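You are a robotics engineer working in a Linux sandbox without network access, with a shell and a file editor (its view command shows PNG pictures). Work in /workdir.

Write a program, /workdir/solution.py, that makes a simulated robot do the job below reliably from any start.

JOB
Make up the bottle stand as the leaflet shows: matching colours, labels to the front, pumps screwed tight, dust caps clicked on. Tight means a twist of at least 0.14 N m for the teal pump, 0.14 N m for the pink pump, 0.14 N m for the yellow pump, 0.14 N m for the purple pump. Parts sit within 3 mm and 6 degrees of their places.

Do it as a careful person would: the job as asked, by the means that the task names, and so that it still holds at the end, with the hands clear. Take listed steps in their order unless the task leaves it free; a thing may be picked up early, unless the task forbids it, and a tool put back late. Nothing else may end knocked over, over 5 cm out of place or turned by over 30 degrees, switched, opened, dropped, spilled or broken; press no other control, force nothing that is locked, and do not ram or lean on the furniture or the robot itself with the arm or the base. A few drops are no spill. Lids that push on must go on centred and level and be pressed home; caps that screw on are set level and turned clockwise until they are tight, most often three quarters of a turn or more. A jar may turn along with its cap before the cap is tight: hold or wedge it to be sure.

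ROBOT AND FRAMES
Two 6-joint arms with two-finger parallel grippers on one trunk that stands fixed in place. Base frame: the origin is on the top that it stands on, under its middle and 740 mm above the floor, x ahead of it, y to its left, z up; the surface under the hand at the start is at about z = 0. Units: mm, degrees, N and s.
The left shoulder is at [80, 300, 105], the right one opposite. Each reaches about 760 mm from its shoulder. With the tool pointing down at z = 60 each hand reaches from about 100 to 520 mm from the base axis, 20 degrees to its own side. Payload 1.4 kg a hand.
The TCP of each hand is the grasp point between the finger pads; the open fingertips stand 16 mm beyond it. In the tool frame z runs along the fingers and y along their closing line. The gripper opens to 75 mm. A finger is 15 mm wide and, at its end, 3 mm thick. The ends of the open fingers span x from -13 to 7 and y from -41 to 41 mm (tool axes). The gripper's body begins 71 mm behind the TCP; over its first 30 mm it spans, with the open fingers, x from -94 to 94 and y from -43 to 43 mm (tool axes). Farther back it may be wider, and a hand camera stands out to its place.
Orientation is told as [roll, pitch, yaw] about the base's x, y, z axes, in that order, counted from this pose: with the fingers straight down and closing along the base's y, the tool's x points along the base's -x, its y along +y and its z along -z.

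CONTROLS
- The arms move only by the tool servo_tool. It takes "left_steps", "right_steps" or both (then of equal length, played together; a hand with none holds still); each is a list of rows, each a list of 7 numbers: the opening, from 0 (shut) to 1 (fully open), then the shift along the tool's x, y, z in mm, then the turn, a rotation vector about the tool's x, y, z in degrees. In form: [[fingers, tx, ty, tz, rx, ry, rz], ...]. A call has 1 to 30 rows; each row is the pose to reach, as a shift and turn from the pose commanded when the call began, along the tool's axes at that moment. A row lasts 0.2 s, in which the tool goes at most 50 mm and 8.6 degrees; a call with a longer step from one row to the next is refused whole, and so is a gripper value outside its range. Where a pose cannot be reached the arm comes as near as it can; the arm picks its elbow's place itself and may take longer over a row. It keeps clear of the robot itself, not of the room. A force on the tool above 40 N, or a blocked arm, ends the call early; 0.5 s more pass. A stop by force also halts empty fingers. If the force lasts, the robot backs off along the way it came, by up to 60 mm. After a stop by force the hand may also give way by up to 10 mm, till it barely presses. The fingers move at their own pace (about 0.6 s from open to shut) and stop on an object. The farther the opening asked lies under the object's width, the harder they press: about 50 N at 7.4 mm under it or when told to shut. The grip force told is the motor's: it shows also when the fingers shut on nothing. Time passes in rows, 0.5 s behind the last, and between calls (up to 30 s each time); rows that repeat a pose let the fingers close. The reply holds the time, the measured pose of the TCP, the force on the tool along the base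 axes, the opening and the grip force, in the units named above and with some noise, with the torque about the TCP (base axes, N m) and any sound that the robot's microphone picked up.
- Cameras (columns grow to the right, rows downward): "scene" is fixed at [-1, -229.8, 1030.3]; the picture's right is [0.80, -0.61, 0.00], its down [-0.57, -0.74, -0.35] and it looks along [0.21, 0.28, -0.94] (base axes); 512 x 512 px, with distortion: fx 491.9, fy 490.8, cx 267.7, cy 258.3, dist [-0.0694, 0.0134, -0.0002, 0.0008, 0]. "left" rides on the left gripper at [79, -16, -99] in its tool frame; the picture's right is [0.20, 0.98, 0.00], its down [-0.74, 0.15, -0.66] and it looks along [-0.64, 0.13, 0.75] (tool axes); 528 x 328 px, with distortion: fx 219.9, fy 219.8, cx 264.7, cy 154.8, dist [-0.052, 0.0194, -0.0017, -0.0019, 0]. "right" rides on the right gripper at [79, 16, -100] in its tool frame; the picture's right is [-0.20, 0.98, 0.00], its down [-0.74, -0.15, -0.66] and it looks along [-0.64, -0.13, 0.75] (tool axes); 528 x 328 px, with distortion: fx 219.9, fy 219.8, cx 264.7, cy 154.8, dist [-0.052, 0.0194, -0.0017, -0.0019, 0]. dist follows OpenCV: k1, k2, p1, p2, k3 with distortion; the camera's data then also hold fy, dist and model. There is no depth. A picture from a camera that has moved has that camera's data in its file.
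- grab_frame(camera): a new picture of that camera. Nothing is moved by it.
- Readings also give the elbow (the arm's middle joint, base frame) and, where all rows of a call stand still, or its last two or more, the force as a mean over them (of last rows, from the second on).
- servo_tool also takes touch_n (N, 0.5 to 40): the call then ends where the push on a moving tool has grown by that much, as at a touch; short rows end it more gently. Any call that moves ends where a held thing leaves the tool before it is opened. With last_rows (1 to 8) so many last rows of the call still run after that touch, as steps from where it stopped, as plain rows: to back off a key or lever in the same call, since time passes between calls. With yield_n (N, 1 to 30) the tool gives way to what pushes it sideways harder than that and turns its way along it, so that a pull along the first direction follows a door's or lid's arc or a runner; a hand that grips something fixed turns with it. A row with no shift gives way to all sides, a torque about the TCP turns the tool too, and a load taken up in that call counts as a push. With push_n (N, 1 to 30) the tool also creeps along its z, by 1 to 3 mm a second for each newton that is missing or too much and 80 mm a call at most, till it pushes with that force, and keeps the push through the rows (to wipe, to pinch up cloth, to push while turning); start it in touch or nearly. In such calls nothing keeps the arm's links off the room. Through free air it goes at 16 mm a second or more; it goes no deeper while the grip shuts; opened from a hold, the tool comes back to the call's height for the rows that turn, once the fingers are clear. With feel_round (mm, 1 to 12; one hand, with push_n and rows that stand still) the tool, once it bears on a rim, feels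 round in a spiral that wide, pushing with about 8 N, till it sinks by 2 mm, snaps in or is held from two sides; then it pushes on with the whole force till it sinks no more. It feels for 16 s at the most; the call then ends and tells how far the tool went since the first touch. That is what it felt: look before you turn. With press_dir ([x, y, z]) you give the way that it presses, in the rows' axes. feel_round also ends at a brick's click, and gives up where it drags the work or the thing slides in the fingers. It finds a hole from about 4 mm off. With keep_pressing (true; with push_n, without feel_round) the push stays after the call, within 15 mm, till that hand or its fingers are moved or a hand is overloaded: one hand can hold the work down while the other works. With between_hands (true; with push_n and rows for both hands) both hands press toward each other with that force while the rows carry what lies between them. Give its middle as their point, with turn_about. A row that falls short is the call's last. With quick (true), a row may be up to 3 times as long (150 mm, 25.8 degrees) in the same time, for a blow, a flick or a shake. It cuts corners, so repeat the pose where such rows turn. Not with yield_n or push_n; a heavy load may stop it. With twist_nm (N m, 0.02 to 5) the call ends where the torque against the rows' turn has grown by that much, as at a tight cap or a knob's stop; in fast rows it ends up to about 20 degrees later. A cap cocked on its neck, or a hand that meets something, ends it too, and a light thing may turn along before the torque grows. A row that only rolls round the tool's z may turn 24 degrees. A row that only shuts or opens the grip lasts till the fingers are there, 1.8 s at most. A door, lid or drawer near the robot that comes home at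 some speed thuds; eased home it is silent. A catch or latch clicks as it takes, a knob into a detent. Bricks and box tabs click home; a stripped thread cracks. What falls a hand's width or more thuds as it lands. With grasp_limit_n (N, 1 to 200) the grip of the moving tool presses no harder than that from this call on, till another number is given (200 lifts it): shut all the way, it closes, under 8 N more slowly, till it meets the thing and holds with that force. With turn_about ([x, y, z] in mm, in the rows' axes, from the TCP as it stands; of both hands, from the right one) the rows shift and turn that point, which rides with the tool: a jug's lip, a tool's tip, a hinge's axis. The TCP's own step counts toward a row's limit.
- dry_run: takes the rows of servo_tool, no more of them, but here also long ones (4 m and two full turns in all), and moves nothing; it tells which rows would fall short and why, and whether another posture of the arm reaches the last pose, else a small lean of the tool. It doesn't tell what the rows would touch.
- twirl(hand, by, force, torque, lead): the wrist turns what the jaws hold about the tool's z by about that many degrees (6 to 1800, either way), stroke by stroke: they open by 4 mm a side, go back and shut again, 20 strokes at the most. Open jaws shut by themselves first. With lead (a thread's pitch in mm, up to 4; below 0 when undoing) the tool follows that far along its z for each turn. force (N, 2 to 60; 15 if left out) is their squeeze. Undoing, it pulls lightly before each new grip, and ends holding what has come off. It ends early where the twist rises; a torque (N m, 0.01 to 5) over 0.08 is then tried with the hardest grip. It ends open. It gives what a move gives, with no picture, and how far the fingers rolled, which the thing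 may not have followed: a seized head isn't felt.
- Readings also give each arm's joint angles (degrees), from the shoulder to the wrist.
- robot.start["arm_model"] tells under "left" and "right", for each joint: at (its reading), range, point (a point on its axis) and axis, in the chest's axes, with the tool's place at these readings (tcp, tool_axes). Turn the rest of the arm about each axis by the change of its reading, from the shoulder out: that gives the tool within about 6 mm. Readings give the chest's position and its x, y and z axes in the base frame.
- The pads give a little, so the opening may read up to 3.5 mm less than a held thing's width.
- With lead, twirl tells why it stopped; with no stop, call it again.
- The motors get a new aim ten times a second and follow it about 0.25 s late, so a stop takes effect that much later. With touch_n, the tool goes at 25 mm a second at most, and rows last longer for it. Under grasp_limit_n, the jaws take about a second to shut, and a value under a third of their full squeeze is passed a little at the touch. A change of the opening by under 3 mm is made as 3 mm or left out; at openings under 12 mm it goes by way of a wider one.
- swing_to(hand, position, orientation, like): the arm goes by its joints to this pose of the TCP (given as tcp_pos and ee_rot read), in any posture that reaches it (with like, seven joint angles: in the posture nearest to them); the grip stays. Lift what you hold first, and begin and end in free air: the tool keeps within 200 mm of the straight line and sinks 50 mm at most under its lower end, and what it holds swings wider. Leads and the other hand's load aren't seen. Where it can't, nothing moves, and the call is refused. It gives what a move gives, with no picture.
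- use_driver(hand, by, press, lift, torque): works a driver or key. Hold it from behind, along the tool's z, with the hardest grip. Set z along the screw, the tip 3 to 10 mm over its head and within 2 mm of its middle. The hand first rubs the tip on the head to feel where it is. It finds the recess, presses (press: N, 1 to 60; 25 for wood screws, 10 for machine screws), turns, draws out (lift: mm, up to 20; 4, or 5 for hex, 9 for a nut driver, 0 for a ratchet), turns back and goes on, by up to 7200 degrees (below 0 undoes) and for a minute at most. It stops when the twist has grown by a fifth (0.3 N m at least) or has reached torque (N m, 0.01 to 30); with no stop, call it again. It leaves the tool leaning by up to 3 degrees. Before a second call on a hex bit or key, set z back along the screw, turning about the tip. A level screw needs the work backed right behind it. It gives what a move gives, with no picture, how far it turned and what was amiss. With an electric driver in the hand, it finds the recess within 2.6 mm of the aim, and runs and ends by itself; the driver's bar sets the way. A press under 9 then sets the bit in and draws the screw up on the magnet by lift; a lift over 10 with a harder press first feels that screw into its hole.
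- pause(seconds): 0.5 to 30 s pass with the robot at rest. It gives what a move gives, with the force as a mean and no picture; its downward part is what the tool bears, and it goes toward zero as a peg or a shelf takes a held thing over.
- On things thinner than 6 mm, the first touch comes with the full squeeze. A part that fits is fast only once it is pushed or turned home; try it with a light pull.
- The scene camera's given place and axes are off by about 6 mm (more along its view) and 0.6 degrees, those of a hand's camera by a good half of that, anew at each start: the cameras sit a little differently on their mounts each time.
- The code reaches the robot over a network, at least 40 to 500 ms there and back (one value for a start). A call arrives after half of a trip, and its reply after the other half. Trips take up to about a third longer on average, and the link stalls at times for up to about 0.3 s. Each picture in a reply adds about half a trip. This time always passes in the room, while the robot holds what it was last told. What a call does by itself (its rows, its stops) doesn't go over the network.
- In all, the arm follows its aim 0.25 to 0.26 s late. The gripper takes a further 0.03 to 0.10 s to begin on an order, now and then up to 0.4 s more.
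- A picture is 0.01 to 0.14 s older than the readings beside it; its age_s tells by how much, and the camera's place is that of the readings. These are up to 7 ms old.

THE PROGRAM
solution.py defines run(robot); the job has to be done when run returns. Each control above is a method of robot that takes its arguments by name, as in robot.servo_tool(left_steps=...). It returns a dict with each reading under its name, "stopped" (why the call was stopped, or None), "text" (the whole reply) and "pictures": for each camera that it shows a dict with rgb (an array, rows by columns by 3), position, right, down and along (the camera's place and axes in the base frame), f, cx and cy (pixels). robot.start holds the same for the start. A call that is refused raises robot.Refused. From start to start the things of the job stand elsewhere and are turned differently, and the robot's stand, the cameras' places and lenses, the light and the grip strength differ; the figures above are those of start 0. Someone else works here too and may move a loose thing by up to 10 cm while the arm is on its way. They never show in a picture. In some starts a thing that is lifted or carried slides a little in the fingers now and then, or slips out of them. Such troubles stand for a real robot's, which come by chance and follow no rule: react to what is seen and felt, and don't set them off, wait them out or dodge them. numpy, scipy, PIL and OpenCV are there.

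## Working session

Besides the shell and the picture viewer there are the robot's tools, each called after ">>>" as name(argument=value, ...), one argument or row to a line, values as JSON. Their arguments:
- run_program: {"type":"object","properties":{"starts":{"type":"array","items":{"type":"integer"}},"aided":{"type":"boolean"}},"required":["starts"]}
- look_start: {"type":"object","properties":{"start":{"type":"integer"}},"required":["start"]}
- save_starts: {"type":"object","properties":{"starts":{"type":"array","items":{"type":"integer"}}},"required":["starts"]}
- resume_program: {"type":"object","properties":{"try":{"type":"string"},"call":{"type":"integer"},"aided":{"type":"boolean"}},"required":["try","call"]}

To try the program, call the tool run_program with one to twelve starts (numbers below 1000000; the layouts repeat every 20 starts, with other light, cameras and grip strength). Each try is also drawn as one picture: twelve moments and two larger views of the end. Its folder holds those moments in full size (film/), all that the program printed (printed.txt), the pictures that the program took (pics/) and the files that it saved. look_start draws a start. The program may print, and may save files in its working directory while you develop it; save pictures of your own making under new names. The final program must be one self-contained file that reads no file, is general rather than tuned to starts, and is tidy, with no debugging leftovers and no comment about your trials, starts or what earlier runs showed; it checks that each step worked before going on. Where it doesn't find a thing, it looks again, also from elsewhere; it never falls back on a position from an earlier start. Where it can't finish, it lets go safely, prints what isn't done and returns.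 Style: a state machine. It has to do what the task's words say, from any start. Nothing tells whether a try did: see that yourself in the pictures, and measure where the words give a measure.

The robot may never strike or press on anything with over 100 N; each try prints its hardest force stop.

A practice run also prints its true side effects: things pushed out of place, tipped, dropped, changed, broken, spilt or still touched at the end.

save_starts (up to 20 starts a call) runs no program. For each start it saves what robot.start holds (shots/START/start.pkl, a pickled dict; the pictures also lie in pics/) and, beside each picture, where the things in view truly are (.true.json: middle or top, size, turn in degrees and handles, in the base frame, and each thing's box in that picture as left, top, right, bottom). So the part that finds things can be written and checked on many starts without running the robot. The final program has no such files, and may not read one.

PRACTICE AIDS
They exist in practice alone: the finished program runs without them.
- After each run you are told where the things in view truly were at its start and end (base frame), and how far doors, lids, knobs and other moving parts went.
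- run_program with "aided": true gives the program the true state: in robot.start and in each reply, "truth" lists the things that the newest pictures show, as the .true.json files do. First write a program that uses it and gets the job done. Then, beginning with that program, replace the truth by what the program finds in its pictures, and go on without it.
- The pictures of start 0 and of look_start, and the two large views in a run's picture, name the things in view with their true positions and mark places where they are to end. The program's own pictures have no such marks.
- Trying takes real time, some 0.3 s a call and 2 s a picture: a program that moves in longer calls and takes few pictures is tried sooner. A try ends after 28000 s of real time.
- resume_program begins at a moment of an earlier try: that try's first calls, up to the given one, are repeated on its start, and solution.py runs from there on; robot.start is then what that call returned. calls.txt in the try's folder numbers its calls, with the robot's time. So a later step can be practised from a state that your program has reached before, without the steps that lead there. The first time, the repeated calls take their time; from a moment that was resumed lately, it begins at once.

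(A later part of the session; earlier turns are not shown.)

```bash
cd /workdir && cat src/60_cell.py src/65_planning.py
```

```text
# ---------------------------------------------------------------------------
# The work cell: both arms and what is known of the table
# ---------------------------------------------------------------------------

class HandView(View):
    """A hand camera's picture, with the readings at which it was taken."""

    def __init__(self, arm):
        super().__init__(arm.robot.grab_frame(camera=arm.side)["pictures"][arm.side])
        self.arm, self.q, self.slack = arm, arm.q, arm.slack
        self.given_mount = inverse(arm.as_read(arm.q)) @ self.pose
        self.robot_parts = [Body(hand_solids(round(arm.opening)), arm.tool)]
        self.refresh()

    def refresh(self):
        """Place the camera by the arm's latest calibration."""
        self.tool = self.robot_parts[0].pose = self.arm.calibration.tool(self.q, self.slack)
        self.pose = self.tool @ self.arm.calibration.mount


class Cell:
    """Looks, travels and keeps track of where the things are."""

    UNSEEN = Body([box(DARK, (100, 900), (-900, 900), (0, 128), edged=False),
                   box(DARK, (480, 900), (-900, 900), (0, 280), edged=False)], np.eye(4))

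    def __init__(self, robot):
        self.robot = robot
        self.arms = [Arm(robot, "left"), Arm(robot, "right")]
        self.stand = Thing(stand_solids(), None, STAND, WHITE)
        self.leaflet = Thing(leaflet_solids(), None, LEAFLET, WHITE)
        self.holder = Thing(holder_solids(), None, HOLDER, WOOD)
        self.bottles = [Thing(bottle_solids(colour), None, BOTTLE, colour) for colour in SET_COLOURS]
        self.pumps = [Thing(pump_solids(colour), None, PUMP, colour) for colour in SET_COLOURS]
        self.caps = [Thing(cap_solids(GREY), None, CAP, GREY) for _ in SET_COLOURS]
        self.things = [self.leaflet, *self.bottles, *self.pumps, self.holder, *self.caps]
        self.surveyed = False

    def known(self, *without):
        """All things at rest whose place is known, but for those given."""
        without += tuple(arm.load for arm in self.arms)
        return [thing for thing in (self.stand, *self.things) if not thing.lost and thing not in without]

    def other(self, arm):
        return self.arms[arm is self.arms[0]]

    def room(self, arm, opening, without=(), load=None, hold=None):
        bodies = self.known(*without) if self.surveyed else [self.UNSEEN]
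        return Room(arm, self.other(arm), bodies, opening, load, hold)

    # Moving about

    def move(self, arm, goal):
        room = self.room(arm, max(arm.opening, arm.grip), load=arm.load, hold=arm.hold)
        waypoints = room.route(arm.q, goal)
        if waypoints is None:
            raise Setback(f"no clear way for the {arm.side} arm")
        arm.drive([q + arm.trim for q in (*waypoints, goal, goal)], 0.7 if arm.load else 1.0)

    def park(self, arm):
        if abs(arm.q - arm.home).max() > 4:
            self.move(arm, arm.home)

    def travel(self, arm, goal):
        """Take one arm to these joint angles by a clear way, with the other one parked."""
        self.park(self.other(arm))
        self.move(arm, goal)

    # Looking

    def look(self, arm):
        """Take a picture, and note by it how the load sits and where the hand is."""
        view = HandView(arm)
        if arm.load:
            self.sight_load(view)
        self.sight_stand(view)
        return view

    @staticmethod
    def sight_load(view):
        """Find how the part sits in the fingers."""
        arm, best = view.arm, None
        pads = view.tool @ shift(PAD)
        for slid, turned in itertools.product((0, 6, 12, -6), (0, 12, -12)):
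            guess = pads @ shift(slid * Z) @ turn(1, turned) @ shift(-PAD) @ arm.hold
            fit = fit_body(arm.load.at(guess), [view], [], (3, 1, 3, 0.7, 4, 1), (10, 6, 3, 2), pads)
            best = fit if best is None or fit.support > best.support + 0.05 else best
            if best.support > 0.6:
                break
        trace("load", to_vector(shift(-PAD) @ inverse(view.tool) @ best.pose @ inverse(arm.hold) @ shift(PAD)), best.matched, best.expected, arm.opening)
        arm.hold = inverse(view.tool) @ best.pose
        view.robot_parts.append(arm.load.at(best.pose))

    def sight_stand(self, view):
        """Correct the arm's calibration by the stand, where the view shows it."""
        calibration, others, fit = view.arm.calibration, self.known(self.stand), None
        view.refresh()
        doubt = calibration.doubt(view.q)
        if doubt[3:].max() < 1:
            fit = fit_body(self.stand, [view], others, 5 * doubt, (6, 4, 2, 2), view.pose)
        if self.surveyed and fit: trace("stand", to_vector(inverse(self.stand.pose) @ fit.pose), fit.matched, fit.expected)
        if fit is None or fit.support < 0.65:
            fit = None if self.surveyed else spot_stand(view, self.stand, others)
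        if fit is not None and fit.matched > 50:
            camera = self.stand.pose @ inverse(fit.pose) @ view.pose
            if (abs(to_vector(inverse(view.pose) @ camera)) < 6 * doubt + [8, 8, 8, 2, 2, 2]).all():
                calibration.learn(view.q, view.slack, camera, fit.information)
                view.refresh()

    def viewpoint(self, arm, thing, side):
        """The cost and the joints of a near, free sight of a thing from the bearing `side`."""
        sights = unit(np.array([(0, -0.35, 1), (0, 0, 1), (0.55, -0.35, 1), (-0.55, -0.35, 1)]))
        targets = apply(arm.calibration.mount, np.vstack([way * sights for way in (170, 215, 270, 340, 420)]))
        turns = tool_pose((0, 0, 0), *np.mgrid[0:360:20, -12:25:12].reshape(2, -1))
        tools = (shift(thing.middle) @ turns[:, None] @ shift(-targets)).reshape(-1, 4, 4)
        joints = arm.calibration.joints(tools)
        ways = apply(tools, arm.calibration.mount[:3, 3]) - thing.middle
        cost = (norm(ways) / 70 + angle_between(ways, apply(turn(2, side), (1, 0, 1.2))) / 12
                + abs(joints - arm.q).max(1) / 200)
        cost[(joint_margin(joints) < 2) | (tools[:, 2, 3] < 125)] = np.inf
        for other in self.known(thing):
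            origin, rays = apply(inverse(other.pose), thing.middle), unit(ways) @ other.pose[:3, :3]
            cost += 3 * np.any([solid.depth(origin, rays) < norm(ways) for solid in other.solids], 0)
        best = np.argsort(cost)[:120]
        cost = cost[best] + np.where(
            self.room(arm, FULL_OPENING).clearance(joints[best]) > TRAVEL_CLEARANCE, 0, np.inf)
        return cost.min(), joints[best[cost.argmin()]]

    def look_from(self, thing, *sides):
        """A close look at a thing from one of these bearings, by whichever arm suits."""
        options = [(*self.viewpoint(arm, thing, side), arm) for arm in self.arms for side in sides]
        cost, joints, arm = min(options, key=lambda option: option[0])
        if not np.isfinite(cost):
            raise Setback(f"no hand can get a look at the {thing.name}")
        arm.grip = FULL_OPENING
        self.travel(arm, joints)
        return self.look(arm)

    def note_changes(self, view):
        """Count as lost the things that the view no longer has in their places."""
        gone = [thing for thing in self.known(self.stand, self.leaflet)
                if shown_gone(thing, view, self.known(thing))]
        for thing in gone:
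            thing.lost = True
        return gone

    def examine(self, thing):
        """Look closely at where a thing is believed to be, from several sides, and place it anew."""
        thing.lost, others = True, self.known(thing)
        views = [self.look_from(thing, side) for side in (115, 180, 245)]
        score, found = best_fit([Thing(thing.solids, thing.pose, thing.kind, thing.colour)], views, others, LOOSE)
        if score < 0.6:
            found = search(thing, Votes(views), others)
        if found is not None:
            thing.take_place_of(found)

    def find_again(self, thing):
        """Look for a lost thing where it was, and then all over the table."""
        if thing.pose is not None:
            self.examine(thing)
        views = []
        for arm in self.arms[::1 if thing.kind is BOTTLE else -1]:
            if thing.lost:
                views += self.sweep(arm)
                self.find_things(views, [thing])
                if not thing.lost and thing.kind.fallen:
                    self.examine(thing)

    def sweep(self, arm):
        """Pictures of the table all round one arm."""
        poses = np.array([lookout(18 * step, 0, 2 if step % 2 else 18) for step in range(4, -5, -1)]
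                         + [lookout(heading, 105, 5) for heading in (-60, -15, 30)]
                         + [lookout(heading, -105, 5) for heading in (-30, 15, 60)])
        arm.grip = FULL_OPENING
        views = []
        for q in poses[self.room(arm, FULL_OPENING).clearance(poses) > TRAVEL_CLEARANCE]:
            self.travel(arm, q)
            views.append(HandView(arm))
        return views

    @staticmethod
    def find_mount(arm, views):
        """Find where the camera truly sits on the hand, from the outline of the fingers."""
        given = views[0].given_mount
        for view in views:
            view.pose, view.robot_parts[0].pose = given, shift(-1000 * Z)
        fingers = Body(hand_solids(round(arm.opening)), np.eye(4))
        fit = fit_body(fingers, views, [], (3.5, 3.5, 3.5, 0.35, 0.35, 0.35), (20, 12, 6, 3, 2), given)
        arm.calibration.mount = inverse(fit.pose) @ given
        for view in views:
            view.refresh()

    def find_stand(self, views):
        """Place the stand by the picture that shows it best; all else is then measured from it."""
        fits = [spot_stand(view, self.stand, []) for view in views]
        fits = [(fit.matched * (1 if isinstance(view, HandView) else 10), fit.pose)
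                for view, fit in zip(views, fits) if fit is not None and abs(fit.pose[2, 3]) < 70]
        if not fits:
            raise Setback("the stand is not to be seen")
        self.stand.pose, self.stand.lost = levelled(max(fits, key=lambda entry: entry[0])[1]), False

    def calibrate(self, arm, count=11):
        """Look at the stand from postures that differ as much as can be."""
        poses = np.random.default_rng(0).uniform([-85, -45, 45, -20, -28, -110],
                                                 [85, 55, 150, 85, 28, 110], (80000, 6))
        tools = arm.calibration.tool(poses)
        poses = poses[(abs(tools[:, 2, 3] - 200) < 35) & (tools[:, 2, 2] < -0.8)]
        poses = poses[self.room(arm, FULL_OPENING).clearance(poses) > TRAVEL_CLEARANCE + 8]
        top = apply(self.stand.pose, np.mgrid[-50:40:3j, -135:135:8j, 34:35].reshape(3, -1).T)
        local = apply(inverse(arm.calibration.tool(poses) @ arm.calibration.mount), top)
        across, down = (local[..., axis] / np.maximum(local[..., 2], 1) for axis in (0, 1))
        shown = ((abs(across) < 1.1) & (down > -0.68) & (down < np.where(abs(across) < 0.2, 0.35, -0.15)))
        poses = poses[shown.mean(1) >= 0.75 * shown.mean(1).max()]
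        chosen, views = [arm.q], []
        for _ in range(count):
            gaps = norm((poses[:, None] - np.array(chosen)) * [1, 1, 1, 1, 1.5, 0.7])
            chosen.append(poses[gaps.min(1).argmax()])
        for q in sorted(chosen[1:], key=lambda q: q[5]):
            self.travel(arm, q)
            views.append(self.look(arm))
        return views

    def find_things(self, views, things):
        for view in views:
            view.refresh()
        votes = Votes(views)
        for thing in things:
            found = search(thing, votes, self.known(thing))
            if found is not None:
                thing.take_place_of(found)

    def survey(self):
        """Calibrate both arms on the stand and find all things."""
        for arm in self.arms:
            arm.slide(shift(45 * Z) @ arm.tool @ turn(1, -10), 20)
        views = []
        for arm in self.arms:
            seen = self.sweep(arm)
            self.find_mount(arm, seen)
            views += seen
        self.find_stand([View(self.robot.grab_frame(camera="scene")["pictures"]["scene"]), *views])
        for view in nearest_views(self.stand.middle, views, len(views)):
            self.sight_stand(view)
        for arm in reversed(self.arms):
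            views += self.calibrate(arm)
        self.find_things(views, self.things)
        self.surveyed = True


# ---------------------------------------------------------------------------
# Choosing an arm and a grasp
# ---------------------------------------------------------------------------

FINGER_GAP = 8.0                        # on each side of a part, before gripping and after letting go
HOVER = 16.0                            # under a carried part, before it is let down
LEANS = np.array([0, 8, 15, 22, 28, 34, 40, 46, 53, 60, 90, -10, -20, -30, -38, -46, -90])
RELAY_COST = 5.0
STROKE_STEP = 7.0                       # degrees a row when screwing


@dataclass
class Plan:
    arm: Arm
    grasp: np.ndarray       # the tool in the part's frame
    goal: np.ndarray        # the part's pose at the end
    final: bool             # False if the part is only put down for another grasp


def grasp_of(kind, lean, yaw=0.0):
    tips = tool_pose((0, 0, 0), 0, lean) @ shift(-PAD)
    dip = -apply(tips, [(x, 0, z) for z, xs, _ in FINGER_SECTIONS[:2] for x in xs])[:, 2].min()
    return standing((kind.tip_height + min(dip, 10)) * Z, yaw) @ tips


def spins_of(kind):
    """The turns that leave a part as it is."""
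    return turn(2, np.arange(0, 360, 15 if kind.round else 360))


def approach(kind, tools):
    """The way up from each grasp, along the finger faces, that takes open fingers clear of a part."""
    closing = tools[..., :3, 1]
    return (kind.height - kind.tip_height + 14) * unit(Z - closing * closing[..., 2:])


def withdrawal(thing):
    """The way along which a part comes free of where it rests."""
    if thing.kind is PUMP and tilt_of(thing.pose) < 55:
        return (TUBE_LENGTH + 18) * thing.pose[:3, 2]
    return 40 * Z


def posture_cost(q, tools):
    """How awkward each run of postures is; inf if one is out of reach."""
    margin = joint_margin(q).min(-1)
    return (np.where(margin > 0, 2 * np.exp(-margin.clip(0) / 3), np.inf)
            + (q[..., 0, 5] / 130) ** 2 + ((180 - tilt_of(tools)) / 32) ** 2)


def strain(room, tools, ways):
    """How hard it is for an arm to be at each pose and to move off it along the ways given."""
    offsets = np.stack([np.broadcast_to(share * way, (len(tools), 3))
                        for way in ways for share in (0, 0.15, 0.5, 1)], 1)
    q = room.arm.calibration.joints(shift(offsets) @ tools[:, None])
    cost = posture_cost(q, tools)
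    able = np.flatnonzero(cost < 8)
    gaps = np.zeros(q.shape[:2])
    gaps[able] = room.clearance(q[able])
    return cost + np.where(gaps.min(1) > 1.5, 6 * np.exp(-gaps[:, 1:4].min(1).clip(0) / 4), np.inf)


def relay_poses(cell, thing):
    """Poses on free patches of the table in which a part could wait for another grasp."""
    spots = apply(cell.stand.pose, np.mgrid[-180:130:50, -385:390:70, 0:1].reshape(3, -1).T)
    spheres = np.c_[spots + 30 * Z, np.full(len(spots), 80)][:, None]
    spots = spots[Room.gap(spheres, cell.known(thing)) > 0]
    rests = list(thing.kind.fallen) if tilt_of(thing.pose) > 55 or thing.kind is PUMP else []
    if thing.kind is BOTTLE:
        rests = [rest @ turn(2, yaw) for rest in rests for yaw in range(0, 360, 90)]
        rests += list(turn(2, np.arange(0, 360, 30)))
    if thing.kind is CAP:
        rests += thing.kind.rests
    return (shift(spots)[:, None] @ np.array(rests)).reshape(-1, 4, 4)


def plan_move(cell, thing, goal, drop):
    """The first move of the easiest way to let a part down by `drop` into its goal."""
    kind, spins, rests = thing.kind, spins_of(thing.kind), relay_poses(cell, thing)
    grasps = np.array([grasp_of(kind, lean, yaw) for lean in LEANS
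                       for yaw in range(0, 360, 360 if kind.round else 90)])
    rooms = [cell.room(arm, kind.width + 2 * FINGER_GAP, [thing]) for arm in cell.arms]

    def strains(where, way):
        """By arm, grasp and spin."""
        tools = (where @ spins @ grasps[:, None]).reshape(-1, 4, 4)
        return np.reshape([strain(room, tools, [approach(kind, tools), way]) for room in rooms],
                          (len(rooms), len(grasps), len(spins)))

    def cheapest(where, leaving, final):
        total = taking.min(-1) + leaving.min(-1)
        side, grasp = np.unravel_index(total.argmin(), total.shape)
        first, last = (spins[costs[side, grasp].argmin()] for costs in (taking, leaving))
        return total.min(), Plan(cell.arms[side], first @ grasps[grasp], where @ last @ inverse(first), final)

    taking, leaving = strains(thing.pose, withdrawal(thing)), strains(goal, (drop + HOVER) * Z)
    options = [cheapest(goal, leaving, True)]
    if options[0][0] > RELAY_COST + 2:
        tools = rests[:, None, None] @ spins[::3] @ grasps[:, None]
        hand = placed(tools, rooms[0].spheres[::3])
        workable = (abs(tools[..., 2, 1]) < 0.1) & ((hand[..., 2] - hand[..., 3]).min(-1) > 2)
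        resting = np.stack([np.where(workable, posture_cost(arm.calibration.joints(
            raised(tools[..., None, :, :], [0, 60])), tools), np.inf).min(-1) for arm in cell.arms], 1)
        to_go = leaving.min(-1)
        for _ in range(3):
            onward = RELAY_COST + (resting + to_go).min((1, 2))
            to_go = np.minimum(to_go, (resting + onward[:, None, None]).min(0))
        detour = norm(rests[:, :3, 3] - thing.middle) / 1000
        for index in np.argsort(onward + detour + (resting + taking.min(-1)).min((1, 2)))[:30:3]:
            checked = strains(rests[index], 40 * Z)
            cost, plan = cheapest(rests[index], checked, False)
            options.append((cost + RELAY_COST + (checked.min(-1) + to_go).min(), plan))
    cost, plan = min(options, key=lambda option: option[0])
    if not np.isfinite(cost):
        raise Setback(f"no grasp takes the {thing.name} to its place")
    plan.cost = cost
    return plan


def upright_hand(thing, tip_height, yaws):
    """Tool poses with the fingers straight down about a thing's axis."""
    return tool_pose(thing.pose[:3, 3] + (tip_height + 16) * Z, yaws, 0) @ shift(-PAD[0] * X)


def plan_stroke(cell, thing, tip_height, opening, longest):
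    """An arm, and the headings of its widest clockwise turn about a thing, up to `longest` degrees."""
    options = []
    for arm in cell.arms:
        yaws = bearing(thing.middle - arm.foot[:3, 3]) + np.arange(126, -127, -STROKE_STEP)
        cost = strain(cell.room(arm, opening, [thing]), upright_hand(thing, tip_height, yaws), [65 * Z])
        for first, last in itertools.combinations_with_replacement(range(len(yaws)), 2):
            span, worst = yaws[first] - yaws[last], cost[first:last + 1].max()
            if span <= longest and np.isfinite(worst):
                far = norm(thing.middle - arm.foot[:3, 3])
                options.append((worst + far / 100 - span / 15, arm, yaws[first:last + 1]))
    if not options:
        raise Setback(f"no hand can stand upright over the {thing.name}")
    return min(options, key=lambda option: option[0])[1:]
```

```bash
cd /workdir && cat src/70_job.py src/90_main.py; cat dev/build.sh dev/pre.py
```

```text
# ---------------------------------------------------------------------------
# The job, as a state machine
# ---------------------------------------------------------------------------

@dataclass
class Fitting:
    """Heights of a part over the origin of what bears it, and those over its set-on height
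    at which it may catch on the way down."""
    set_on: float
    home: float
    catches: tuple


FITTINGS = {BOTTLE: Fitting(12.0, 12.0, (22,)), PUMP: Fitting(78.0, 70.5, (70, 8)),
            CAP: Fitting(20.3, 19.2, (27, 5))}
AIM_OFFSETS = np.vstack([0 * Z, 0 * Z, 1.6 * ring(4), 3.0 * ring(4)])
SCREW_SQUEEZE, SCREW_OPENING, SCREW_TIP_HEIGHT = 30.0, 39.0, 6.0
THREAD_PITCH, MOST_TURNS, TIGHT_TWIST = 2.5, 5, 0.25
PRESS_OPENING, PRESS_FORCES = 12.0, (8, 14, 18, 22, 26, 30, 33)
SETBACKS_PER_STEP, SETBACKS_IN_ALL = 7, 45


@dataclass(eq=False)
class Step:
    """One part that has to go on what bears it."""
    part: Thing
    bearer: Thing
    offset: float = 0.0         # along the bearer's y axis
    needs: "Step" = None
    done: bool = False
    setbacks: int = 0
    relays: int = 0
    trouble: str = "what it goes on is not ready"

    @property
    def fitting(self):
        return FITTINGS[self.part.kind]

    def place(self, height):
        return self.bearer.pose @ shift([0, self.offset, height])


class State(enum.Enum):
    """Each state is handled by the method of Job that its value names."""
    SURVEY = "survey"
    CHOOSE = "choose"
    LOCATE = "locate"
    REACH = "reach"
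    PICK = "pick"
    CARRY = "carry"
    LOWER = "lower"
    RELEASE = "release"
    SCREW = "screw"
    PRESS = "press"
    CHECK = "check"
    REVIEW = "review"
    RECOVER = "recover"
    FINISH = "finish"
    END = None


class Job:
    def __init__(self, robot):
        self.robot, self.cell = robot, Cell(robot)
        self.steps = [Step(bottle, self.cell.stand, (1.5 - bottle.colour) * POCKET_PITCH)
                      for bottle in self.cell.bottles]
        for parts in (self.cell.pumps, self.cell.caps):
            self.steps += [Step(part, below.part, needs=below) for part, below in zip(parts, self.steps[-4:])]
        self.step = self.plan = self.origin = None
        self.arm = self.cell.arms[0]
        self.setbacks = 0

    def run(self):
        state = State.SURVEY
        while state is not State.END:
            try:
                state = getattr(self, state.value)()
            except (Setback, self.robot.Refused) as trouble:
                print(f"{state.value}: {trouble}")
                self.setbacks += 1
                if self.step:
                    self.step.setbacks, self.step.trouble = self.step.setbacks + 1, str(trouble)
                state = State.RECOVER if self.setbacks < SETBACKS_IN_ALL else State.FINISH

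    # Finding the work

    def survey(self):
        self.cell.survey()
        return State.CHOOSE

    def choose(self):
        """Bottles, then pumps, then caps; of these, the one that has given the least trouble."""
        waiting = [step for step in self.steps if not step.done and step.setbacks < SETBACKS_PER_STEP
                   and (step.needs is None or step.needs.done)]
        self.step = min((step for step in waiting if step.part.kind is waiting[0].part.kind),
                        key=lambda step: step.setbacks // 2, default=None)
        return State.LOCATE if self.step else State.REVIEW

    def locate(self):
        cell, part = self.cell, self.step.part
        for thing in cell.things:
            if thing.lost and (thing is part or not thing.searched_in_vain):
                cell.find_again(thing)
                thing.searched_in_vain = thing.lost
        if part.lost:
            raise Setback(f"the {part.name} is nowhere to be seen")
        for _ in range(3):
            if not part.label_known:
                unseen = np.argsort(-part.clues)[:2]
                view = cell.look_from(part, *(bearing(-part.pose[:3, 0]) + 90 * unseen))
                self.confirm(view)
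        return State.REACH

    def confirm(self, view):
        """Place the part anew by one view, or count it as lost."""
        part = self.step.part
        score, found = refit(part, [view], self.cell.known(part))
        trace("confirm", part.name, score, to_vector(inverse(part.pose) @ found.pose), found.clues)
        if score < FAIR:
            part.lost = True
            raise Setback(f"the {part.name} is not where it was")
        part.take_place_of(found)

    # Moving a part

    def reach(self):
        """Bring the open hand over the part, and see that nothing has been moved meanwhile."""
        cell, step, part = self.cell, self.step, self.step.part
        plan = self.plan = plan_move(cell, part, step.place(step.fitting.set_on), step.fitting.catches[0])
        arm = self.arm = plan.arm
        trace("plan", part.name, arm.side, 180 - tilt_of(plan.grasp), plan.cost, plan.final)
        planned = part.pose @ plan.grasp
        hover = shift(approach(part.kind, planned)) @ planned
        stations = [arm.calibration.joints(hover)]
        high = arm.calibration.joints(raised(hover, 85))
        arm.grip = part.kind.width + 2 * FINGER_GAP
        if hover[2, 3] < 100 and joint_margin(high) > 0 and cell.room(arm, arm.grip).clearance(high) > 15:
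            stations.insert(0, high)
        for station in stations:
            cell.travel(arm, station)
            view = cell.look(arm)
            gone = cell.note_changes(view)
            if gone:
                raise Setback(f"the {gone[0].name} is not where it was")
        self.confirm(view)
        moved = to_vector(inverse(planned) @ part.pose @ plan.grasp)
        if norm(moved[:3]) > 7 or norm(moved[3:]) > 8:
            raise Setback(f"the {part.name} does not stand as planned for")
        return State.PICK

    def pick(self):
        arm, part = self.arm, self.step.part
        tool = part.pose @ self.plan.grasp
        arm.slide(tool, 6)
        if arm.settle(tool, PAD, 1.2, 3) > 4:
            raise Setback(f"the fingers do not get round the {part.name}")
        arm.set_grip(0, grasp_limit_n=part.kind.squeeze)
        arm.load, arm.hold, self.origin = part, inverse(arm.tool) @ part.pose, part.pose
        self.feel_load()
        arm.slide(shift(withdrawal(part)) @ tool)
        self.feel_load()
        self.cell.look(arm)
        return State.CARRY

    def feel_load(self):
        if not self.arm.holding:
            raise Setback(f"the {self.arm.load.name} is not between the fingers")

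    def catches(self):
        if self.plan.final:
            return self.step.fitting.catches
        return (TUBE_LENGTH,) if self.arm.load.kind is PUMP and tilt_of(self.plan.goal) < 55 else ()

    def hand_for(self, height, offset=0 * Z):
        """The tool pose that puts the held part so high over its goal."""
        return shift(offset) @ raised(self.plan.goal, height) @ inverse(self.arm.hold)

    def height(self):
        return (self.arm.tool @ self.arm.hold)[2, 3] - self.plan.goal[2, 3]

    def carry(self):
        joints = self.arm.calibration.joints(self.hand_for(max(self.catches(), default=0) + HOVER))
        if joint_margin(joints) < -1:
            raise Setback(f"the {self.arm.load.name} sits too far askew in the fingers")
        self.cell.travel(self.arm, joints)
        self.feel_load()
        return State.LOWER

    def aim(self):
        """See the held part and what it goes on in one picture, and shift the goal to suit."""
        self.feel_load()
        view, bearer = self.cell.look(self.arm), self.step.bearer
        if self.plan.final and bearer is not self.cell.stand:
            fit = fit_body(bearer, [view], self.cell.known(bearer), (1.5, 1.5, 0, 0, 0, 3), (5, 3, 2))
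            trace("aim", to_vector(inverse(bearer.pose) @ fit.pose), fit.matched, fit.expected)
            if fit.support > 0.4:
                bearer.pose = fit.pose
                self.plan.goal[:2, 3] = fit.pose[:2, 3]

    def lower(self):
        """Let the part down, past each height at which it may catch, till it is borne."""
        arm = self.arm
        for catch in self.catches():
            arm.slide(self.hand_for(catch + 8), 6)
            self.pass_catch(catch)
        arm.slide(self.hand_for(-4), 4)
        trace("down", self.height(), arm.force)
        if self.height() > 5:
            raise Setback(f"the {arm.load.name} does not go all the way down")
        return State.RELEASE

    def pass_catch(self, catch):
        arm, below, passed = self.arm, max(catch - 10, -4), max(catch - 4.5, 3)
        leading = -TUBE_LENGTH * Z if catch >= TUBE_LENGTH else 0 * Z
        for offset in AIM_OFFSETS:
            self.aim()
            error = arm.settle(self.hand_for(catch + 4, offset), apply(arm.hold, leading), 0.6)
            arm.slide(self.hand_for(below, offset), 3)
            trace("catch", catch, error, self.height(), arm.force)
            if self.height() > passed:
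                arm.wobble(self.hand_for(below, offset))
                trace("wobbled", self.height(), arm.force)
            if self.height() <= passed:
                return
            arm.slide(self.hand_for(catch + 6, offset), 4)
        raise Setback(f"the {arm.load.name} catches on the {self.step.bearer.name}")

    def release(self):
        arm, part = self.arm, self.arm.load
        self.feel_load()
        tool = self.hand_for(0)
        arm.slide(tool)
        arm.set_grip(part.kind.width + 2 * FINGER_GAP)
        part.pose, arm.load = self.plan.goal, None
        arm.slide(shift(approach(part.kind, tool)) @ tool)
        if not self.plan.final:
            self.step.relays += 1
            return State.CHOOSE
        return {BOTTLE: State.CHECK, PUMP: State.SCREW, CAP: State.PRESS}[part.kind]

    # Fastening

    def seat_of(self, step, views):
        """How the views show a part to sit: its shift and turn from home, or None if it is not there."""
        part, home = step.part, step.place(step.fitting.home)
        guess = part.at(levelled(home, part.pose[2, 3]))
        score, found = refit(guess, views, self.cell.known(part), (0.5, 0.5, 6, 0.5, 0.5, 5))
        trace("seat", part.name, score, to_vector(inverse(home) @ found.pose))
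        return to_vector(inverse(home) @ found.pose) if score > FAIR else None

    def screw(self):
        """Turn the pump clockwise, stroke by stroke, till two strokes running meet a firm twist."""
        cell, step, pump = self.cell, self.step, self.step.part
        depth = step.fitting.set_on - step.fitting.home
        pump.pose = step.place(step.fitting.set_on)
        arm, yaws = plan_stroke(cell, pump, SCREW_TIP_HEIGHT - depth, SCREW_OPENING, 196)
        self.arm, arm.grip = arm, SCREW_OPENING
        cell.travel(arm, arm.calibration.joints(upright_hand(pump, PUMP_HEIGHT + 12, yaws[0])))
        seat = self.seat_of(step, [cell.look(arm)])
        if seat is None or seat[2] > depth + 5:
            pump.lost = True
            raise Setback(f"the {pump.name} does not sit on its bottle")
        turned = firm_strokes = 0
        arm.slide(self.screwing_hand(yaws[0], turned), 6)
        arm.settle(self.screwing_hand(yaws[0], turned), PAD, 1.0, 3)
        while firm_strokes < 2:
            if turned > 360 * MOST_TURNS:
                raise Setback(f"the {pump.name} turns without getting tight")
            rows, firm = self.stroke(yaws, turned)
            turned, firm_strokes = turned + rows * STROKE_STEP, firm_strokes + 1 if firm else 0
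            arm.follow(self.screwing_hand(yaws[rows::-1], turned))
        trace("turned", turned, len(yaws), arm.side, arm.trim)
        pump.pose = step.place(step.fitting.home)
        arm.slide(upright_hand(pump, PUMP_HEIGHT + 14, yaws[0]))
        return State.CHECK

    def screwing_hand(self, yaws, turned):
        fitting = self.step.fitting
        sunk = np.minimum(turned * THREAD_PITCH / 360, fitting.set_on - fitting.home)
        return upright_hand(self.step.part, SCREW_TIP_HEIGHT - sunk, yaws)

    def stroke(self, yaws, turned):
        """Grip, turn and let go; tells how many rows were turned and whether the twist got firm."""
        arm, rows = self.arm, 0
        arm.set_grip(0, grasp_limit_n=SCREW_SQUEEZE)
        if abs(arm.opening - PUMP.width) > 4.5:
            raise Setback(f"the fingers miss the collar of the {self.step.part.name}")
        twists = [arm.torque[2]]
        while rows < len(yaws) - 1 and twists[-1] < TIGHT_TWIST:
            headings = yaws[rows + 1:rows + (10 if rows else 4)]
            arm.follow(raised(self.screwing_hand(headings, turned), -2.5))
            rows += len(headings)
            twists.append(arm.torque[2])
        trace("stroke", np.array(twists))
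        arm.set_grip(SCREW_OPENING)
        return rows, twists[-1] >= TIGHT_TWIST

    def press(self):
        """Press the cap with the fingertips, harder and harder, till it is heard to click."""
        cell, step, cap = self.cell, self.step, self.step.part
        arm, yaws = plan_stroke(cell, cap, CAP_HEIGHT, PRESS_OPENING, 0)
        self.arm, arm.grip = arm, CAP.width + 2 * FINGER_GAP
        touch, tips = upright_hand(cap, CAP_HEIGHT, yaws[0]) @ shift(PAD[0] * X), 16 * Z
        cell.travel(arm, arm.calibration.joints(raised(touch, 16)))
        if self.seat_of(step, [cell.look(arm)]) is None:
            cap.lost = True
            raise Setback(f"the cap does not sit on the {step.bearer.name}")
        arm.set_grip(PRESS_OPENING, grasp_limit_n=200)
        arm.settle(raised(touch, 6), tips)
        joints, arm.sounds = arm.calibration.joints(touch), ""
        for force in PRESS_FORCES:
            if not arm.sounds:
                arm.drive(np.linspace(arm.command, joints + arm.trim + arm.give(joints, -force * Z, tips), 4)[1:])
                trace("press", force, arm.force, apply(arm.tool, tips) - apply(touch, tips), arm.sounds)
        arm.drive(np.linspace(arm.command, joints + arm.trim, 4)[1:])
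        arm.slide(raised(touch, 16))
        arm.set_grip(CAP.width + 2 * FINGER_GAP)
        if "snap" not in arm.sounds and "click" not in arm.sounds:
            raise Setback(f"the cap does not click onto the {step.bearer.name}")
        cap.pose = step.place(step.fitting.home)
        return State.CHECK

    # Checking

    def sits_home(self, step, views):
        seat = self.seat_of(step, views)
        return seat is not None and abs(seat[2]) < 4 and (step.part.kind.round or abs(seat[5]) < 7)

    def check(self):
        step = self.step
        views = [self.cell.look(self.arm)]
        if not self.sits_home(step, views):
            views += [self.cell.look_from(step.part, side) for side in (150, 210)]
            if not self.sits_home(step, views):
                step.part.lost = True
                raise Setback(f"the {step.part.name} does not sit as it should")
        step.done = True
        return State.CHOOSE

    def review(self):
        return State.FINISH

    # Setbacks and the end

    def recover(self):
        """Get the hand clear; a part that it still holds is tried again, or else put back."""
        arm = self.arm
        if not self.cell.surveyed:
            return State.SURVEY if self.setbacks < 3 else State.FINISH
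        if arm.load and not arm.holding:
            arm.load.pose, arm.load.lost = levelled(arm.tool @ arm.hold), True
            arm.load = None
        if not arm.load:
            arm.set_grip(min(max(arm.opening + 12, arm.grip), FULL_OPENING))
        self.rise(arm)
        if not arm.load:
            return State.CHOOSE
        if self.step.setbacks > SETBACKS_PER_STEP:
            return State.FINISH
        if self.step.setbacks % 2 == 0 or self.step.setbacks == SETBACKS_PER_STEP:
            self.plan.goal, self.plan.final = self.origin, False
        return State.CARRY

    def rise(self, arm):
        """Lift the hand straight up till it is clear, as far as the arm allows."""
        tools = raised(arm.tool, np.arange(0, 101, 10))
        joints = arm.calibration.joints(tools)
        gaps = self.cell.room(arm, arm.opening, load=arm.load, hold=arm.hold).clearance(joints)
        merit = np.minimum(gaps, 12) + np.minimum(tools[:, 2, 3], 150) / 100 - 100 * (joint_margin(joints) < 0)
        arm.slide(tools[merit.argmax()])

    def finish(self):
        for arm in (self.arm, self.cell.other(self.arm)):
            try:
                self.cell.park(arm)
            except (Setback, self.robot.Refused) as trouble:
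                print(f"finish: {trouble}")
        for step in self.steps:
            if not step.done:
                print(f"Not done: {step.part.name} on the {step.bearer.name} ({step.trouble}).")
        if all(step.done for step in self.steps):
            print("The bottle stand is made up.")
        return State.END


def run(robot):
    Job(robot).run()
#!/bin/bash
# build.sh: the real program (trace lines dropped); build.sh dev [extra.py]: with recorder and trace
cd /workdir
if [ -n "$1" ]; then shift; cat src/[0-8]*.py dev/pre.py "$@" > solution.py; else cat src/*.py | grep -v 'trace(' > solution.py; fi
python -c "import ast;ast.parse(open('/workdir/solution.py').read())"
import pickle, time, traceback, os
np.set_printoptions(precision=2,suppress=True,linewidth=200)
TRACE=[]; REC=[None]
def trace(*a):
    TRACE.append('%d '%len(REC[0].log)+' '.join('%.2f'%x if isinstance(x,float) else ' '.join(str(x).split()) for x in a))
_print=print
def print(*a): trace('##',*a); _print(len(REC[0].log),*a)
class Recorder:
    def __init__(s,robot): s.r=robot; s.start=robot.start; s.Refused=robot.Refused; s.log=[]; REC[0]=s
    def __getattr__(s,n):
        def f(**k):
            r=getattr(s.r,n)(**k); s.log.append((n,k,r))
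            odd=[l for l in r['text'].split('\n') if n=='servo_tool' and not l.startswith(('left','right','chest','time','stops so'))]
            if odd: trace('!!',odd)
            return r
        return f
    def save(s): pickle.dump((s.start,s.log),open('log.pkl','wb')); open('trace.txt','w').write('\n'.join(TRACE)+'\n')
def main(robot): Job(robot).run()
def run(robot):
    rec=Recorder(robot)
    try: main(rec)
    except Exception: print(traceback.format_exc()[-700:])
    rec.save()
```

```bash
cd /workdir && cat dev/tl.py dev/sync.py dev/rp.py dev/mock.py dev/all.sh dev/t15.py; ls runs; nproc; free -g; df -h /workdir | tail -1
```

```text
import pickle,sys,glob
# tl.py run from to words...: true states in the log
start,log=pickle.load(open(glob.glob(f'/workdir/runs/{sys.argv[1]}/log.pkl')[0],'rb')); last=None
for i,(n,k,r) in enumerate(log,1):
    if int(sys.argv[2])<=i<=int(sys.argv[3]) and n=='grab_frame':
        s=[(t['name'].split()[-1],*t['centre'],t['yaw'],t['tilt']) for t in r.get('truth',[]) if all(w in t['name'] for w in sys.argv[4:])]
        if s!=last: print(i,k['camera'][0],str(s).replace('.0','').replace("'",'').replace(',',''))
        last=s
from mock import *
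# command (integrated from the rows) against reading, per call
def sync(d,side):
    start,log=pickle.load(open(glob.glob(f'/workdir/runs/{d}/log.pkl')[0],'rb'))
    class R: pass
    R.start=start; a=Arm(R,side); C=a.as_read(a.q); out=[]
    for i,(n,k,r) in enumerate(log,1):
        rows=k.get(side+'_steps')
        if rows:
            Q=arm_joints(inverse(a.foot)@C@from_vector(np.array(rows)[:,1:])); C=C@from_vector(rows[-1][1:]); a.take(r); out.append((i,Q,a.q,r))
            if r['stopped']: C=a.as_read(a.q)
    return out
if __name__=='__main__':
    for i,Q,q,r in sync(*sys.argv[1:3]):
        if int(sys.argv[3])<=i<=int(sys.argv[4]): print(i,len(Q),Q[-1].round(),(Q[-1]-q).round(1),'m%.0f'%joint_margin(Q).min(),r['time_s'],np.array(r[sys.argv[2]+'_ft_force']))
# replay a run with the program that made it; hook(job,state,n) is called before each state
import sys,glob,pickle,re
sys.path.insert(0,'/workdir/dev')
from mock import Replay,show,mont,classimg,np,cv2
def replay(d,until,patch=None):
    src=open(glob.glob(f'/workdir/runs/{d}/solution.py')[0]).read(); src=src[:src.index('import pickle, time')] if 'import pickle, time' in src else src
    import types; M=types.ModuleType('sol'); sys.modules['sol']=M; M.trace=lambda *a:None; M.print=lambda *a:None
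    exec(patch(src) if patch else src,M.__dict__); r=Replay(d); r.log=r.log[:until]; j=M.Job(r); shots={}
    look=M.Cell.look
    def spy(c,arm,*a,**k):
        v=look(c,arm,*a,**k); shots[r.i]=(v,[t.at(t.pose.copy()) for t in c.known()]); return v
    M.Cell.look=spy
    try: j.run()
    except EOFError as e: print(e)
    return M,j,shots
def draw(shot,s=2,box_=None,snap=2):
    v,things=shot; parts=v.robot_parts; v.robot_parts=parts[:1]; im=show(v,things+parts[1:],s=s,box_=box_,flip=True,snap=snap); v.robot_parts=parts; return im
from lib import *
TR=pickle.load(open('/workdir/tmp/truth.pkl','rb'))
CID={v:k for k,v in SET_COLOURS.items()}
def true_things(T):
    out=[]
    for t in T:
        n=t['name']; P=standing(t['centre'][:2]+[0],t['yaw']+90); c=CID.get(n.split()[0])
        if 'leaflet' in n: out.append(Thing(leaflet_solids(),P@shift(-96*X),LEAFLET,WHITE))
        elif 'stand' in n: out.append(Thing(stand_solids(),P@shift(7.7*X),Kind('stand',[],[]),WHITE))
        elif 'holder' in n: out.append(Thing(holder_solids(),P@turn(2,-90),HOLDER,WOOD))
        elif 'bottle' in n: out.append(Thing(bottle_solids(c),P,BOTTLE,c))
        elif 'pump' in n: out.append(Thing(pump_solids(c),P@shift(76*Z),PUMP,c))
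        elif 'cap' in n: out.append(Thing(cap_solids(GREY),P,CAP,GREY))
    return out
RGB=np.array([(40,130,125),(220,120,140),(215,175,50),(95,65,150),(215,212,205),(135,148,158),(45,45,45),(150,110,70),(92,112,140)],float)
class Mock:
    class Refused(Exception): pass
    def __init__(s,n):
        s.start=pickle.load(open(f'/workdir/shots/{n}/start.pkl','rb')); s.things=true_things(TR[n]); rng=np.random.default_rng(n); s.calls=0; s.pics=0; s.t=0
        s.cmd={};s.cal={};s.given={};s.open={}
        for side in ('left','right'):
            a=Arm(s,side); s.cmd[side]=a.as_read(a.q); s.given[side]=a.calibration.mount; s.open[side]=75.
            c=a.calibration; c.values[:6]+=rng.normal(0,[.5,.5,.5,2.5,1.5,2.5]); c.values[13:16]+=rng.normal(0,[8,3,2]); c.mount=c.mount@from_vector(rng.normal(0,[3,3,3,.2,.2,.2])); s.cal[side]=c
    def tool(s,side): c=s.cal[side]; return c.tool(arm_joints(inverse(c.foot)@s.cmd[side]))
    def reply(s,stopped=None):
        r=dict(stopped=stopped,text='',time_s=s.t); s.calls+=1
        for side,T in s.cmd.items():
            r.update({side+'_tcp_pos':T[:3,3],side+'_ee_rot':Rotation.from_matrix((T@DOWN)[:3,:3]).as_euler('xyz',degrees=True),side+'_opening':s.open[side],side+'_ft_force':[0,0,0],side+'_torque':[0,0,0]})
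        return r
    def servo_tool(s,**k):
        for side in s.cmd:
            rows=k.get(side+'_steps')
            if rows:
                assert len(rows)<=30; R=np.array(rows); d=np.diff(np.vstack([0*R[0],R]),axis=0); assert norm(d[:,1:4]).max()<50
                Ts=from_vector(np.vstack([0*R[0],R])[:,1:]); assert norm(to_vector(inverse(Ts[:-1])@Ts[1:])[:,3:]).max()<8.6
                s.cmd[side]=s.cmd[side]@from_vector(rows[-1][1:]); s.open[side]=75*rows[-1][0]; s.t+=.7+.2*len(rows)
        return s.reply()
    def grab_frame(s,camera):
        p=dict(s.start['pictures'][camera]); v=View(p); s.pics+=1
        if camera!='scene':
            G=s.cmd[camera]@s.given[camera]; p.update(right=G[:3,0],down=G[:3,1],along=G[:3,2],position=G[:3,3]); v.pose=s.tool(camera)@s.cal[camera].mount
        px=np.moveaxis(np.mgrid[:v.size[1],:v.size[0]],0,-1)[...,::-1].reshape(-1,2).astype(float)
        d,c,o=v.cast(px,s.things+[Body(hand_solids(round(s.open[a])),s.tool(a)) for a in s.cmd])
        p['rgb']=RGB[c].reshape(v.image.shape).astype(np.uint8); return dict(pictures={camera:p})
class Replay:
    class Refused(Exception): pass
    def __init__(s,d): s.start,s.log=pickle.load(open(glob.glob(f'/workdir/runs/{d}/log.pkl')[0],'rb')); s.i=0
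    def __getattr__(s,n):
        def f(**k):
            if s.i>=len(s.log): raise EOFError('end of log')
            m,kk,r=s.log[s.i]; s.i+=1
            if m!=n: raise EOFError(f'call {s.i}: {n} instead of {m}')
            return r
        return f
def compare(c,true):
    S=[t for t in true if t.kind.name=='stand'][0]; W=S.pose@inverse(c.stand.pose); out=[]
    for t in c.things:
        U=[u for u in true if u.name==t.name]
        if t.pose is None: out.append(t.name+' MISSING'+str(len(U))); continue
        if not U: out.append(t.name+' EXTRA'); continue
        P=W@t.pose; u=min(U,key=lambda u:norm(u.pose[:3,3]-P[:3,3])); e=norm(u.pose[:3,3]-P[:3,3]); a=0 if t.kind.round else wrap(bearing(P[:3,0])-bearing(u.pose[:3,0]),180 if t.kind is HOLDER else 360)
        out.append('%.0f'%e+('' if t.kind.round else '/%.0f'%a))
    return 'anchor %.0f/%.1f '%(norm(S.pose[:3,3]-c.stand.pose[:3,3]),bearing(W[:3,0]))+' '.join(out)
if __name__=='__main__':
    for n in sys.argv[1:]:
        r=Mock(int(n)); c=Cell(r); t=time.time(); c.survey(); print(n,compare(c,r.things),[len(a.calibration.sightings) for a in c.arms],r.calls,r.pics,round(time.time()-t))
def surveyed(n):
    d=pickle.load(open(f'/workdir/tmp/sv{n}.pkl','rb'))
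    class R: start=d['start']
    r=R(); c=Cell(r); c.stand.pose=d['stand']; views=[]
    for a,k in zip(c.arms,d['cal']): a.calibration.__dict__.update(k)
    for p,side,q,slack in d['views']:
        a=c.arms[side=='right']; a.q,a.slack=q,slack; r.grab_frame=lambda camera:dict(pictures={camera:p}); views.append(HandView(a))
    true=true_things(d['truth']); S=[t for t in true if t.kind.name=='stand'][0]; W=c.stand.pose@inverse(S.pose)
    for t in true: t.pose=W@t.pose
    for a in c.arms: a.q=a.command=a.home
    c.surveyed=True
    return c,views,true
#!/bin/bash
export OMP_NUM_THREADS=1; cd /workdir; (python $1 0 1 2 3 4 5 6 7 8 9 > tmp/o1 2>&1 &  python $1 10 11 12 13 14 15 16 17 18 19 > tmp/o2 2>&1; wait); cat tmp/o1 tmp/o2
from mock import *
import os
for n in map(int,sys.argv[1:]):
    c,views,true=surveyed(n); f=f'/workdir/tmp/found{n}.pkl'
    if not os.path.exists(f):
        c.find_things(views,c.things)
        for b in c.bottles: b.pose=[t for t in true if t.name==b.name][0].pose
        pickle.dump([t.pose for t in c.things],open(f,'wb'))
    for t,p in zip(c.things,pickle.load(open(f,'rb'))): t.pose=p
    out=[]; t0=time.time()
    for things,z,z1,drop in ((c.bottles,12,12,22),(c.pumps,90,82.5,70),(c.caps,102.8,101.7,27)):
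        for k,t in enumerate(things):
            G=c.stand.pose@shift([0,(1.5-k)*68,0]); s=''
            for _ in range(4):
                try: p=plan_move(c,t,raised(G,z),drop)
                except Setback: s+='NONE'; break
                s+='%s%.0f:%.0f'%(p.arm.side[0],180-tilt_of(p.grasp),p.cost); t.pose=p.goal
                if p.final: break
                s+='>'
            t.pose=raised(G,z1); out.append(s)
        out.append('|')
    print(n,*out,round(time.time()-t0),flush=True)
002_start0
003_start0
003_start12
003_start5
003_start9
004_start20
005_start0
005_start5
006_start0
007_start0
007_start13
007_start4
008_start5
009_start5
010_start5
011_start5
012_start5
013_start5
014_start5
015_start20
015_start21
015_start22
015_start23
015_start24
015_start25
015_start26
015_start27
015_start28
015_start29
016_start30
016_start31
016_start32
016_start33
016_start34
016_start35
016_start36
016_start37
016_start38
016_start39
017_start20
017_start25
018_start20
018_start25
2
               total        used        free      shared  buff/cache   available
Mem:               3           0           3           0           0           3
Swap:              0           0           0
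/dev/vda        252G  3.9G   78G   5% /
```

View /workdir/start0/pics/000_scene.png

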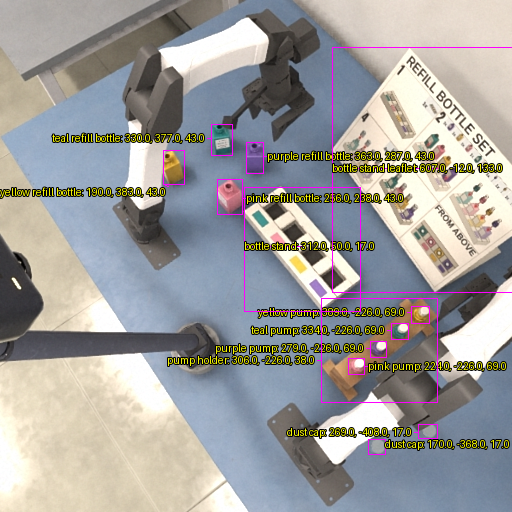

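```bash
cd /workdir && ls runs/018_start25 runs/018_start20 && cat runs/018_start25/printed.txt | head -40; cat runs/018_start20/printed.txt | head -40; grep -n '!!' runs/018_start2*/trace.txt | cut -c1-330 | head -20; grep -l dry_run dev/*.py
```

```text
runs/018_start20:
calls.txt
film
film.png
log.pkl
pics
printed.txt
solution.py
trace.txt

runs/018_start25:
calls.txt
film
film.png
log.pkl
pics
printed.txt
solution.py
trace.txt
291 screw: the left arm was stopped (stopped in row 9 (left hand): the held thing left the tool; the commanded pose is now the measured one)
387 screw: the teal pump does not sit on its bottle
402 pick: the fingers do not get round the pink pump
1193 lower: the teal pump catches on the teal bottle
1290 lower: the teal pump catches on the teal bottle
1294 lower: the teal pump does not go all the way down
1297 lower: the teal pump does not go all the way down
1300 lower: the teal pump does not go all the way down
1303 lower: the teal pump does not go all the way down
1305 Not done: teal pump on the teal bottle (the teal pump does not go all the way down).
1305 Not done: dust cap on the teal pump (what it goes on is not ready).
1305 Not done: dust cap on the pink pump (what it goes on is not ready).
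1305 Not done: dust cap on the yellow pump (what it goes on is not ready).
1305 Not done: dust cap on the purple pump (what it goes on is not ready).
211 screw: no hand can stand upright over the teal pump
273 lower: the left arm was stopped (stopped in row 4 (left hand): the arm was blocked (hand on something outside); the commanded pose is now the measured one)
284 lower: the teal pump does not go all the way down
294 lower: the teal pump does not go all the way down
302 lower: the teal pump does not go all the way down
322 carry: the pink pump sits too far askew in the fingers
323 carry: the pink pump sits too far askew in the fingers
331 lower: the pink pump does not go all the way down
372 screw: no hand can stand upright over the yellow pump
376 reach: the teal pump is not where it was
466 lower: the purple pump catches on the purple bottle
607 carry: the pink pump sits too far askew in the fingers
655 screw: no hand can stand upright over the yellow pump
684 screw: no hand can stand upright over the yellow pump
686 reach: no grasp takes the teal pump to its place
697 carry: the pink pump sits too far askew in the fingers
698 carry: the pink pump sits too far askew in the fingers
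745 screw: no hand can stand upright over the yellow pump
774 screw: no hand can stand upright over the yellow pump
776 reach: no grasp takes the teal pump to its place
787 carry: the pink pump sits too far askew in the fingers
831 screw: no hand can stand upright over the yellow pump
861 press: no hand can stand upright over the dust cap
885 press: no hand can stand upright over the dust cap
916 press: no hand can stand upright over the dust cap
938 press: no hand can stand upright over the dust cap
964 press: no hand can stand upright over the dust cap
987 press: no hand can stand upright over the dust cap
1015 press: no hand can stand upright over the dust cap
1018 Not done: teal pump on the teal bottle (no grasp takes the teal pump to its place).
1018 Not done: pink pump on the pink bottle (the pink pump sits too far askew in the fingers).
1018 Not done: yellow pump on the yellow bottle (no hand can stand upright over the yellow pump).
1018 Not done: dust cap on the teal pump (what it goes on is not ready).
1018 Not done: dust cap on the pink pump (what it goes on is not ready).
1018 Not done: dust cap on the yellow pump (what it goes on is not ready).
1018 Not done: dust cap on the purple pump (no hand can stand upright over the dust cap).
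runs/018_start20/trace.txt:98:273 !! ['stops so far: 1', 'stopped in row 4 (left hand): the arm was blocked (hand on something outside); the commanded pose is now the measured one']
runs/018_start20/trace.txt:100:274 !! ['stops so far: 1']
runs/018_start20/trace.txt:101:275 !! ['stops so far: 1']
runs/018_start20/trace.txt:102:276 !! ['stops so far: 1']
runs/018_start20/trace.txt:105:278 !! ['stops so far: 1']
runs/018_start20/trace.txt:106:279 !! ['stops so far: 1']
runs/018_start20/trace.txt:107:280 !! ['stops so far: 1']
runs/018_start20/trace.txt:108:281 !! ['stops so far: 1']
runs/018_start20/trace.txt:109:282 !! ['stops so far: 1']
runs/018_start20/trace.txt:110:283 !! ['stops so far: 1']
runs/018_start20/trace.txt:112:284 !! ['stops so far: 1']
runs/018_start20/trace.txt:115:285 !! ['stops so far: 1']
runs/018_start20/trace.txt:116:286 !! ['stops so far: 1']
runs/018_start20/trace.txt:117:287 !! ['stops so far: 1']
runs/018_start20/trace.txt:120:289 !! ['stops so far: 1']
runs/018_start20/trace.txt:121:290 !! ['stops so far: 1']
runs/018_start20/trace.txt:122:291 !! ['stops so far: 1']
runs/018_start20/trace.txt:123:292 !! ['stops so far: 1']
runs/018_start20/trace.txt:124:293 !! ['stops so far: 1']
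runs/018_start20/trace.txt:126:294 !! ['stops so far: 1']
dev/e1.py
```

```bash
cd /workdir && cat dev/e1.py | head -60; grep -n -i "dry\|row " runs/002_start0/printed.txt | cut -c1-400 | head -20; cd dev; python sync.py 018_start25 right 392 404
```

```text
def run(robot):
    import os,sys
    print(os.getcwd(),os.listdir('.'),[a for a in dir(robot) if not a.startswith('_')])
    log=[]; L=Arm(robot,'left',log); R=Arm(robot,'right',log)
    r=L.go(tool([380,300,200],0,30)); print(r.keys(), r['text'], r['pictures'].keys())
    r=L.snap(); print(r.keys(), r['text'])
    r=robot.dry_run(left_steps=L.rows(tool([500,300,300],0,0),hold=0)); print(r)
    R.go(tool([380,-300,210],0,30))
    for A,ps in ((L,[([330,120,160],-30,15),([400,60,170],-20,40),([440,40,160],-10,30),([330,100,120],0,10),([330,100,120],-60,10),([330,100,120],-100,10),([300,100,150],-40,35),([260,238,140],0,5),([200,238,130],0,20),([330,330,150],20,5),([330,330,150],-50,5)]),
                 (R,[([330,-20,160],30,20),([440,-60,160],10,30),([330,-30,120],0,10),([330,-30,120],60,10),([330,-30,170],90,25),([290,-226,170],0,5),([290,-226,170],90,20),([290,-250,170],90,45),([290,-370,160],0,5),([269,-408,70],0,0)])):
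        for p,y,l in ps:
            G=tool(p,y,l); q,e=A.kin.ik(G,A.q); r=A.go(G); F=A.kin.fk(A.q)
            print(A.side,p,y,l,'ik',q,round(e,2),'dq',A.q-q,'dp',A.T[:3,3]-G[:3,3],'fk',F[:3,3]-A.T[:3,3],r[A.side+'_ft_force'],r['stopped'],r['time_s'])
            A.snap()
    L.snap('scene')
    pickle.dump((robot.start,log),open('log.pkl','wb'))
25:{'stopped': None, 'text': 'left hand would fall short: row 3, 4, 5, 6 (row 3: joint 4 at its end (1 is at the shoulder); short by 19.0 mm and 4.0 degrees; no clear posture reaches the last pose from here)', 'left hand would fall short': 'row 3, 4, 5, 6 (row 3: joint 4 at its end (1 is at the shoulder); short by 19.0 mm and 4.0 degrees; no clear posture reaches the last pose from here)', 'truth'
395 21 [66. 36. 49. 85. 10. 51.] [ 0.   0.9 -1.1  0.7  0.2  0.4] m3 763.4 [-0.7 -0.5 -0.6]
397 13 [ 34. -37. 123.  71.   2.  -1.] [ 0.1 -0.2  0.3  0.  -0.5 -0.5] m4 770.0 [-0.2  0.4  0.5]
399 10 [ 34. -39. 136.  59.   3.   2.] [-0.1 -0.5  3.2 -2.8  0.4  0.8] m18 772.7 [-0.4  0.   1.2]
400 11 [ 34. -39. 136.  59.   3.   2.] [-0.2 -0.3  3.  -2.5  0.1  0.9] m28 775.5 [1.  0.3 0.7]
401 11 [ 33. -40. 138.  58.   3.   3.] [-0.4 -0.6  4.8 -4.1  0.3  1.4] m30 776.3 [-0.3 -0.3 -0.4]
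402 11 [ 33. -40. 140.  56.   3.   3.] [-0.5 -0.9  6.6 -5.7  0.4  1.9] m31 777.1 [0.1 1.2 1.1]
403 4 [ 33. -40. 140.  56.   3.   3.] [-0.5 -1.   6.7 -5.7  0.4  1.9] m32 778.7 [0.2 0.4 0.9]
404 7 [ 33. -37. 128.  65.   3.   3.] [ 0.  -1.5  6.5 -5.   0.1  1.2] m23 780.7 [ 0.2 -0.2  0.7]
```

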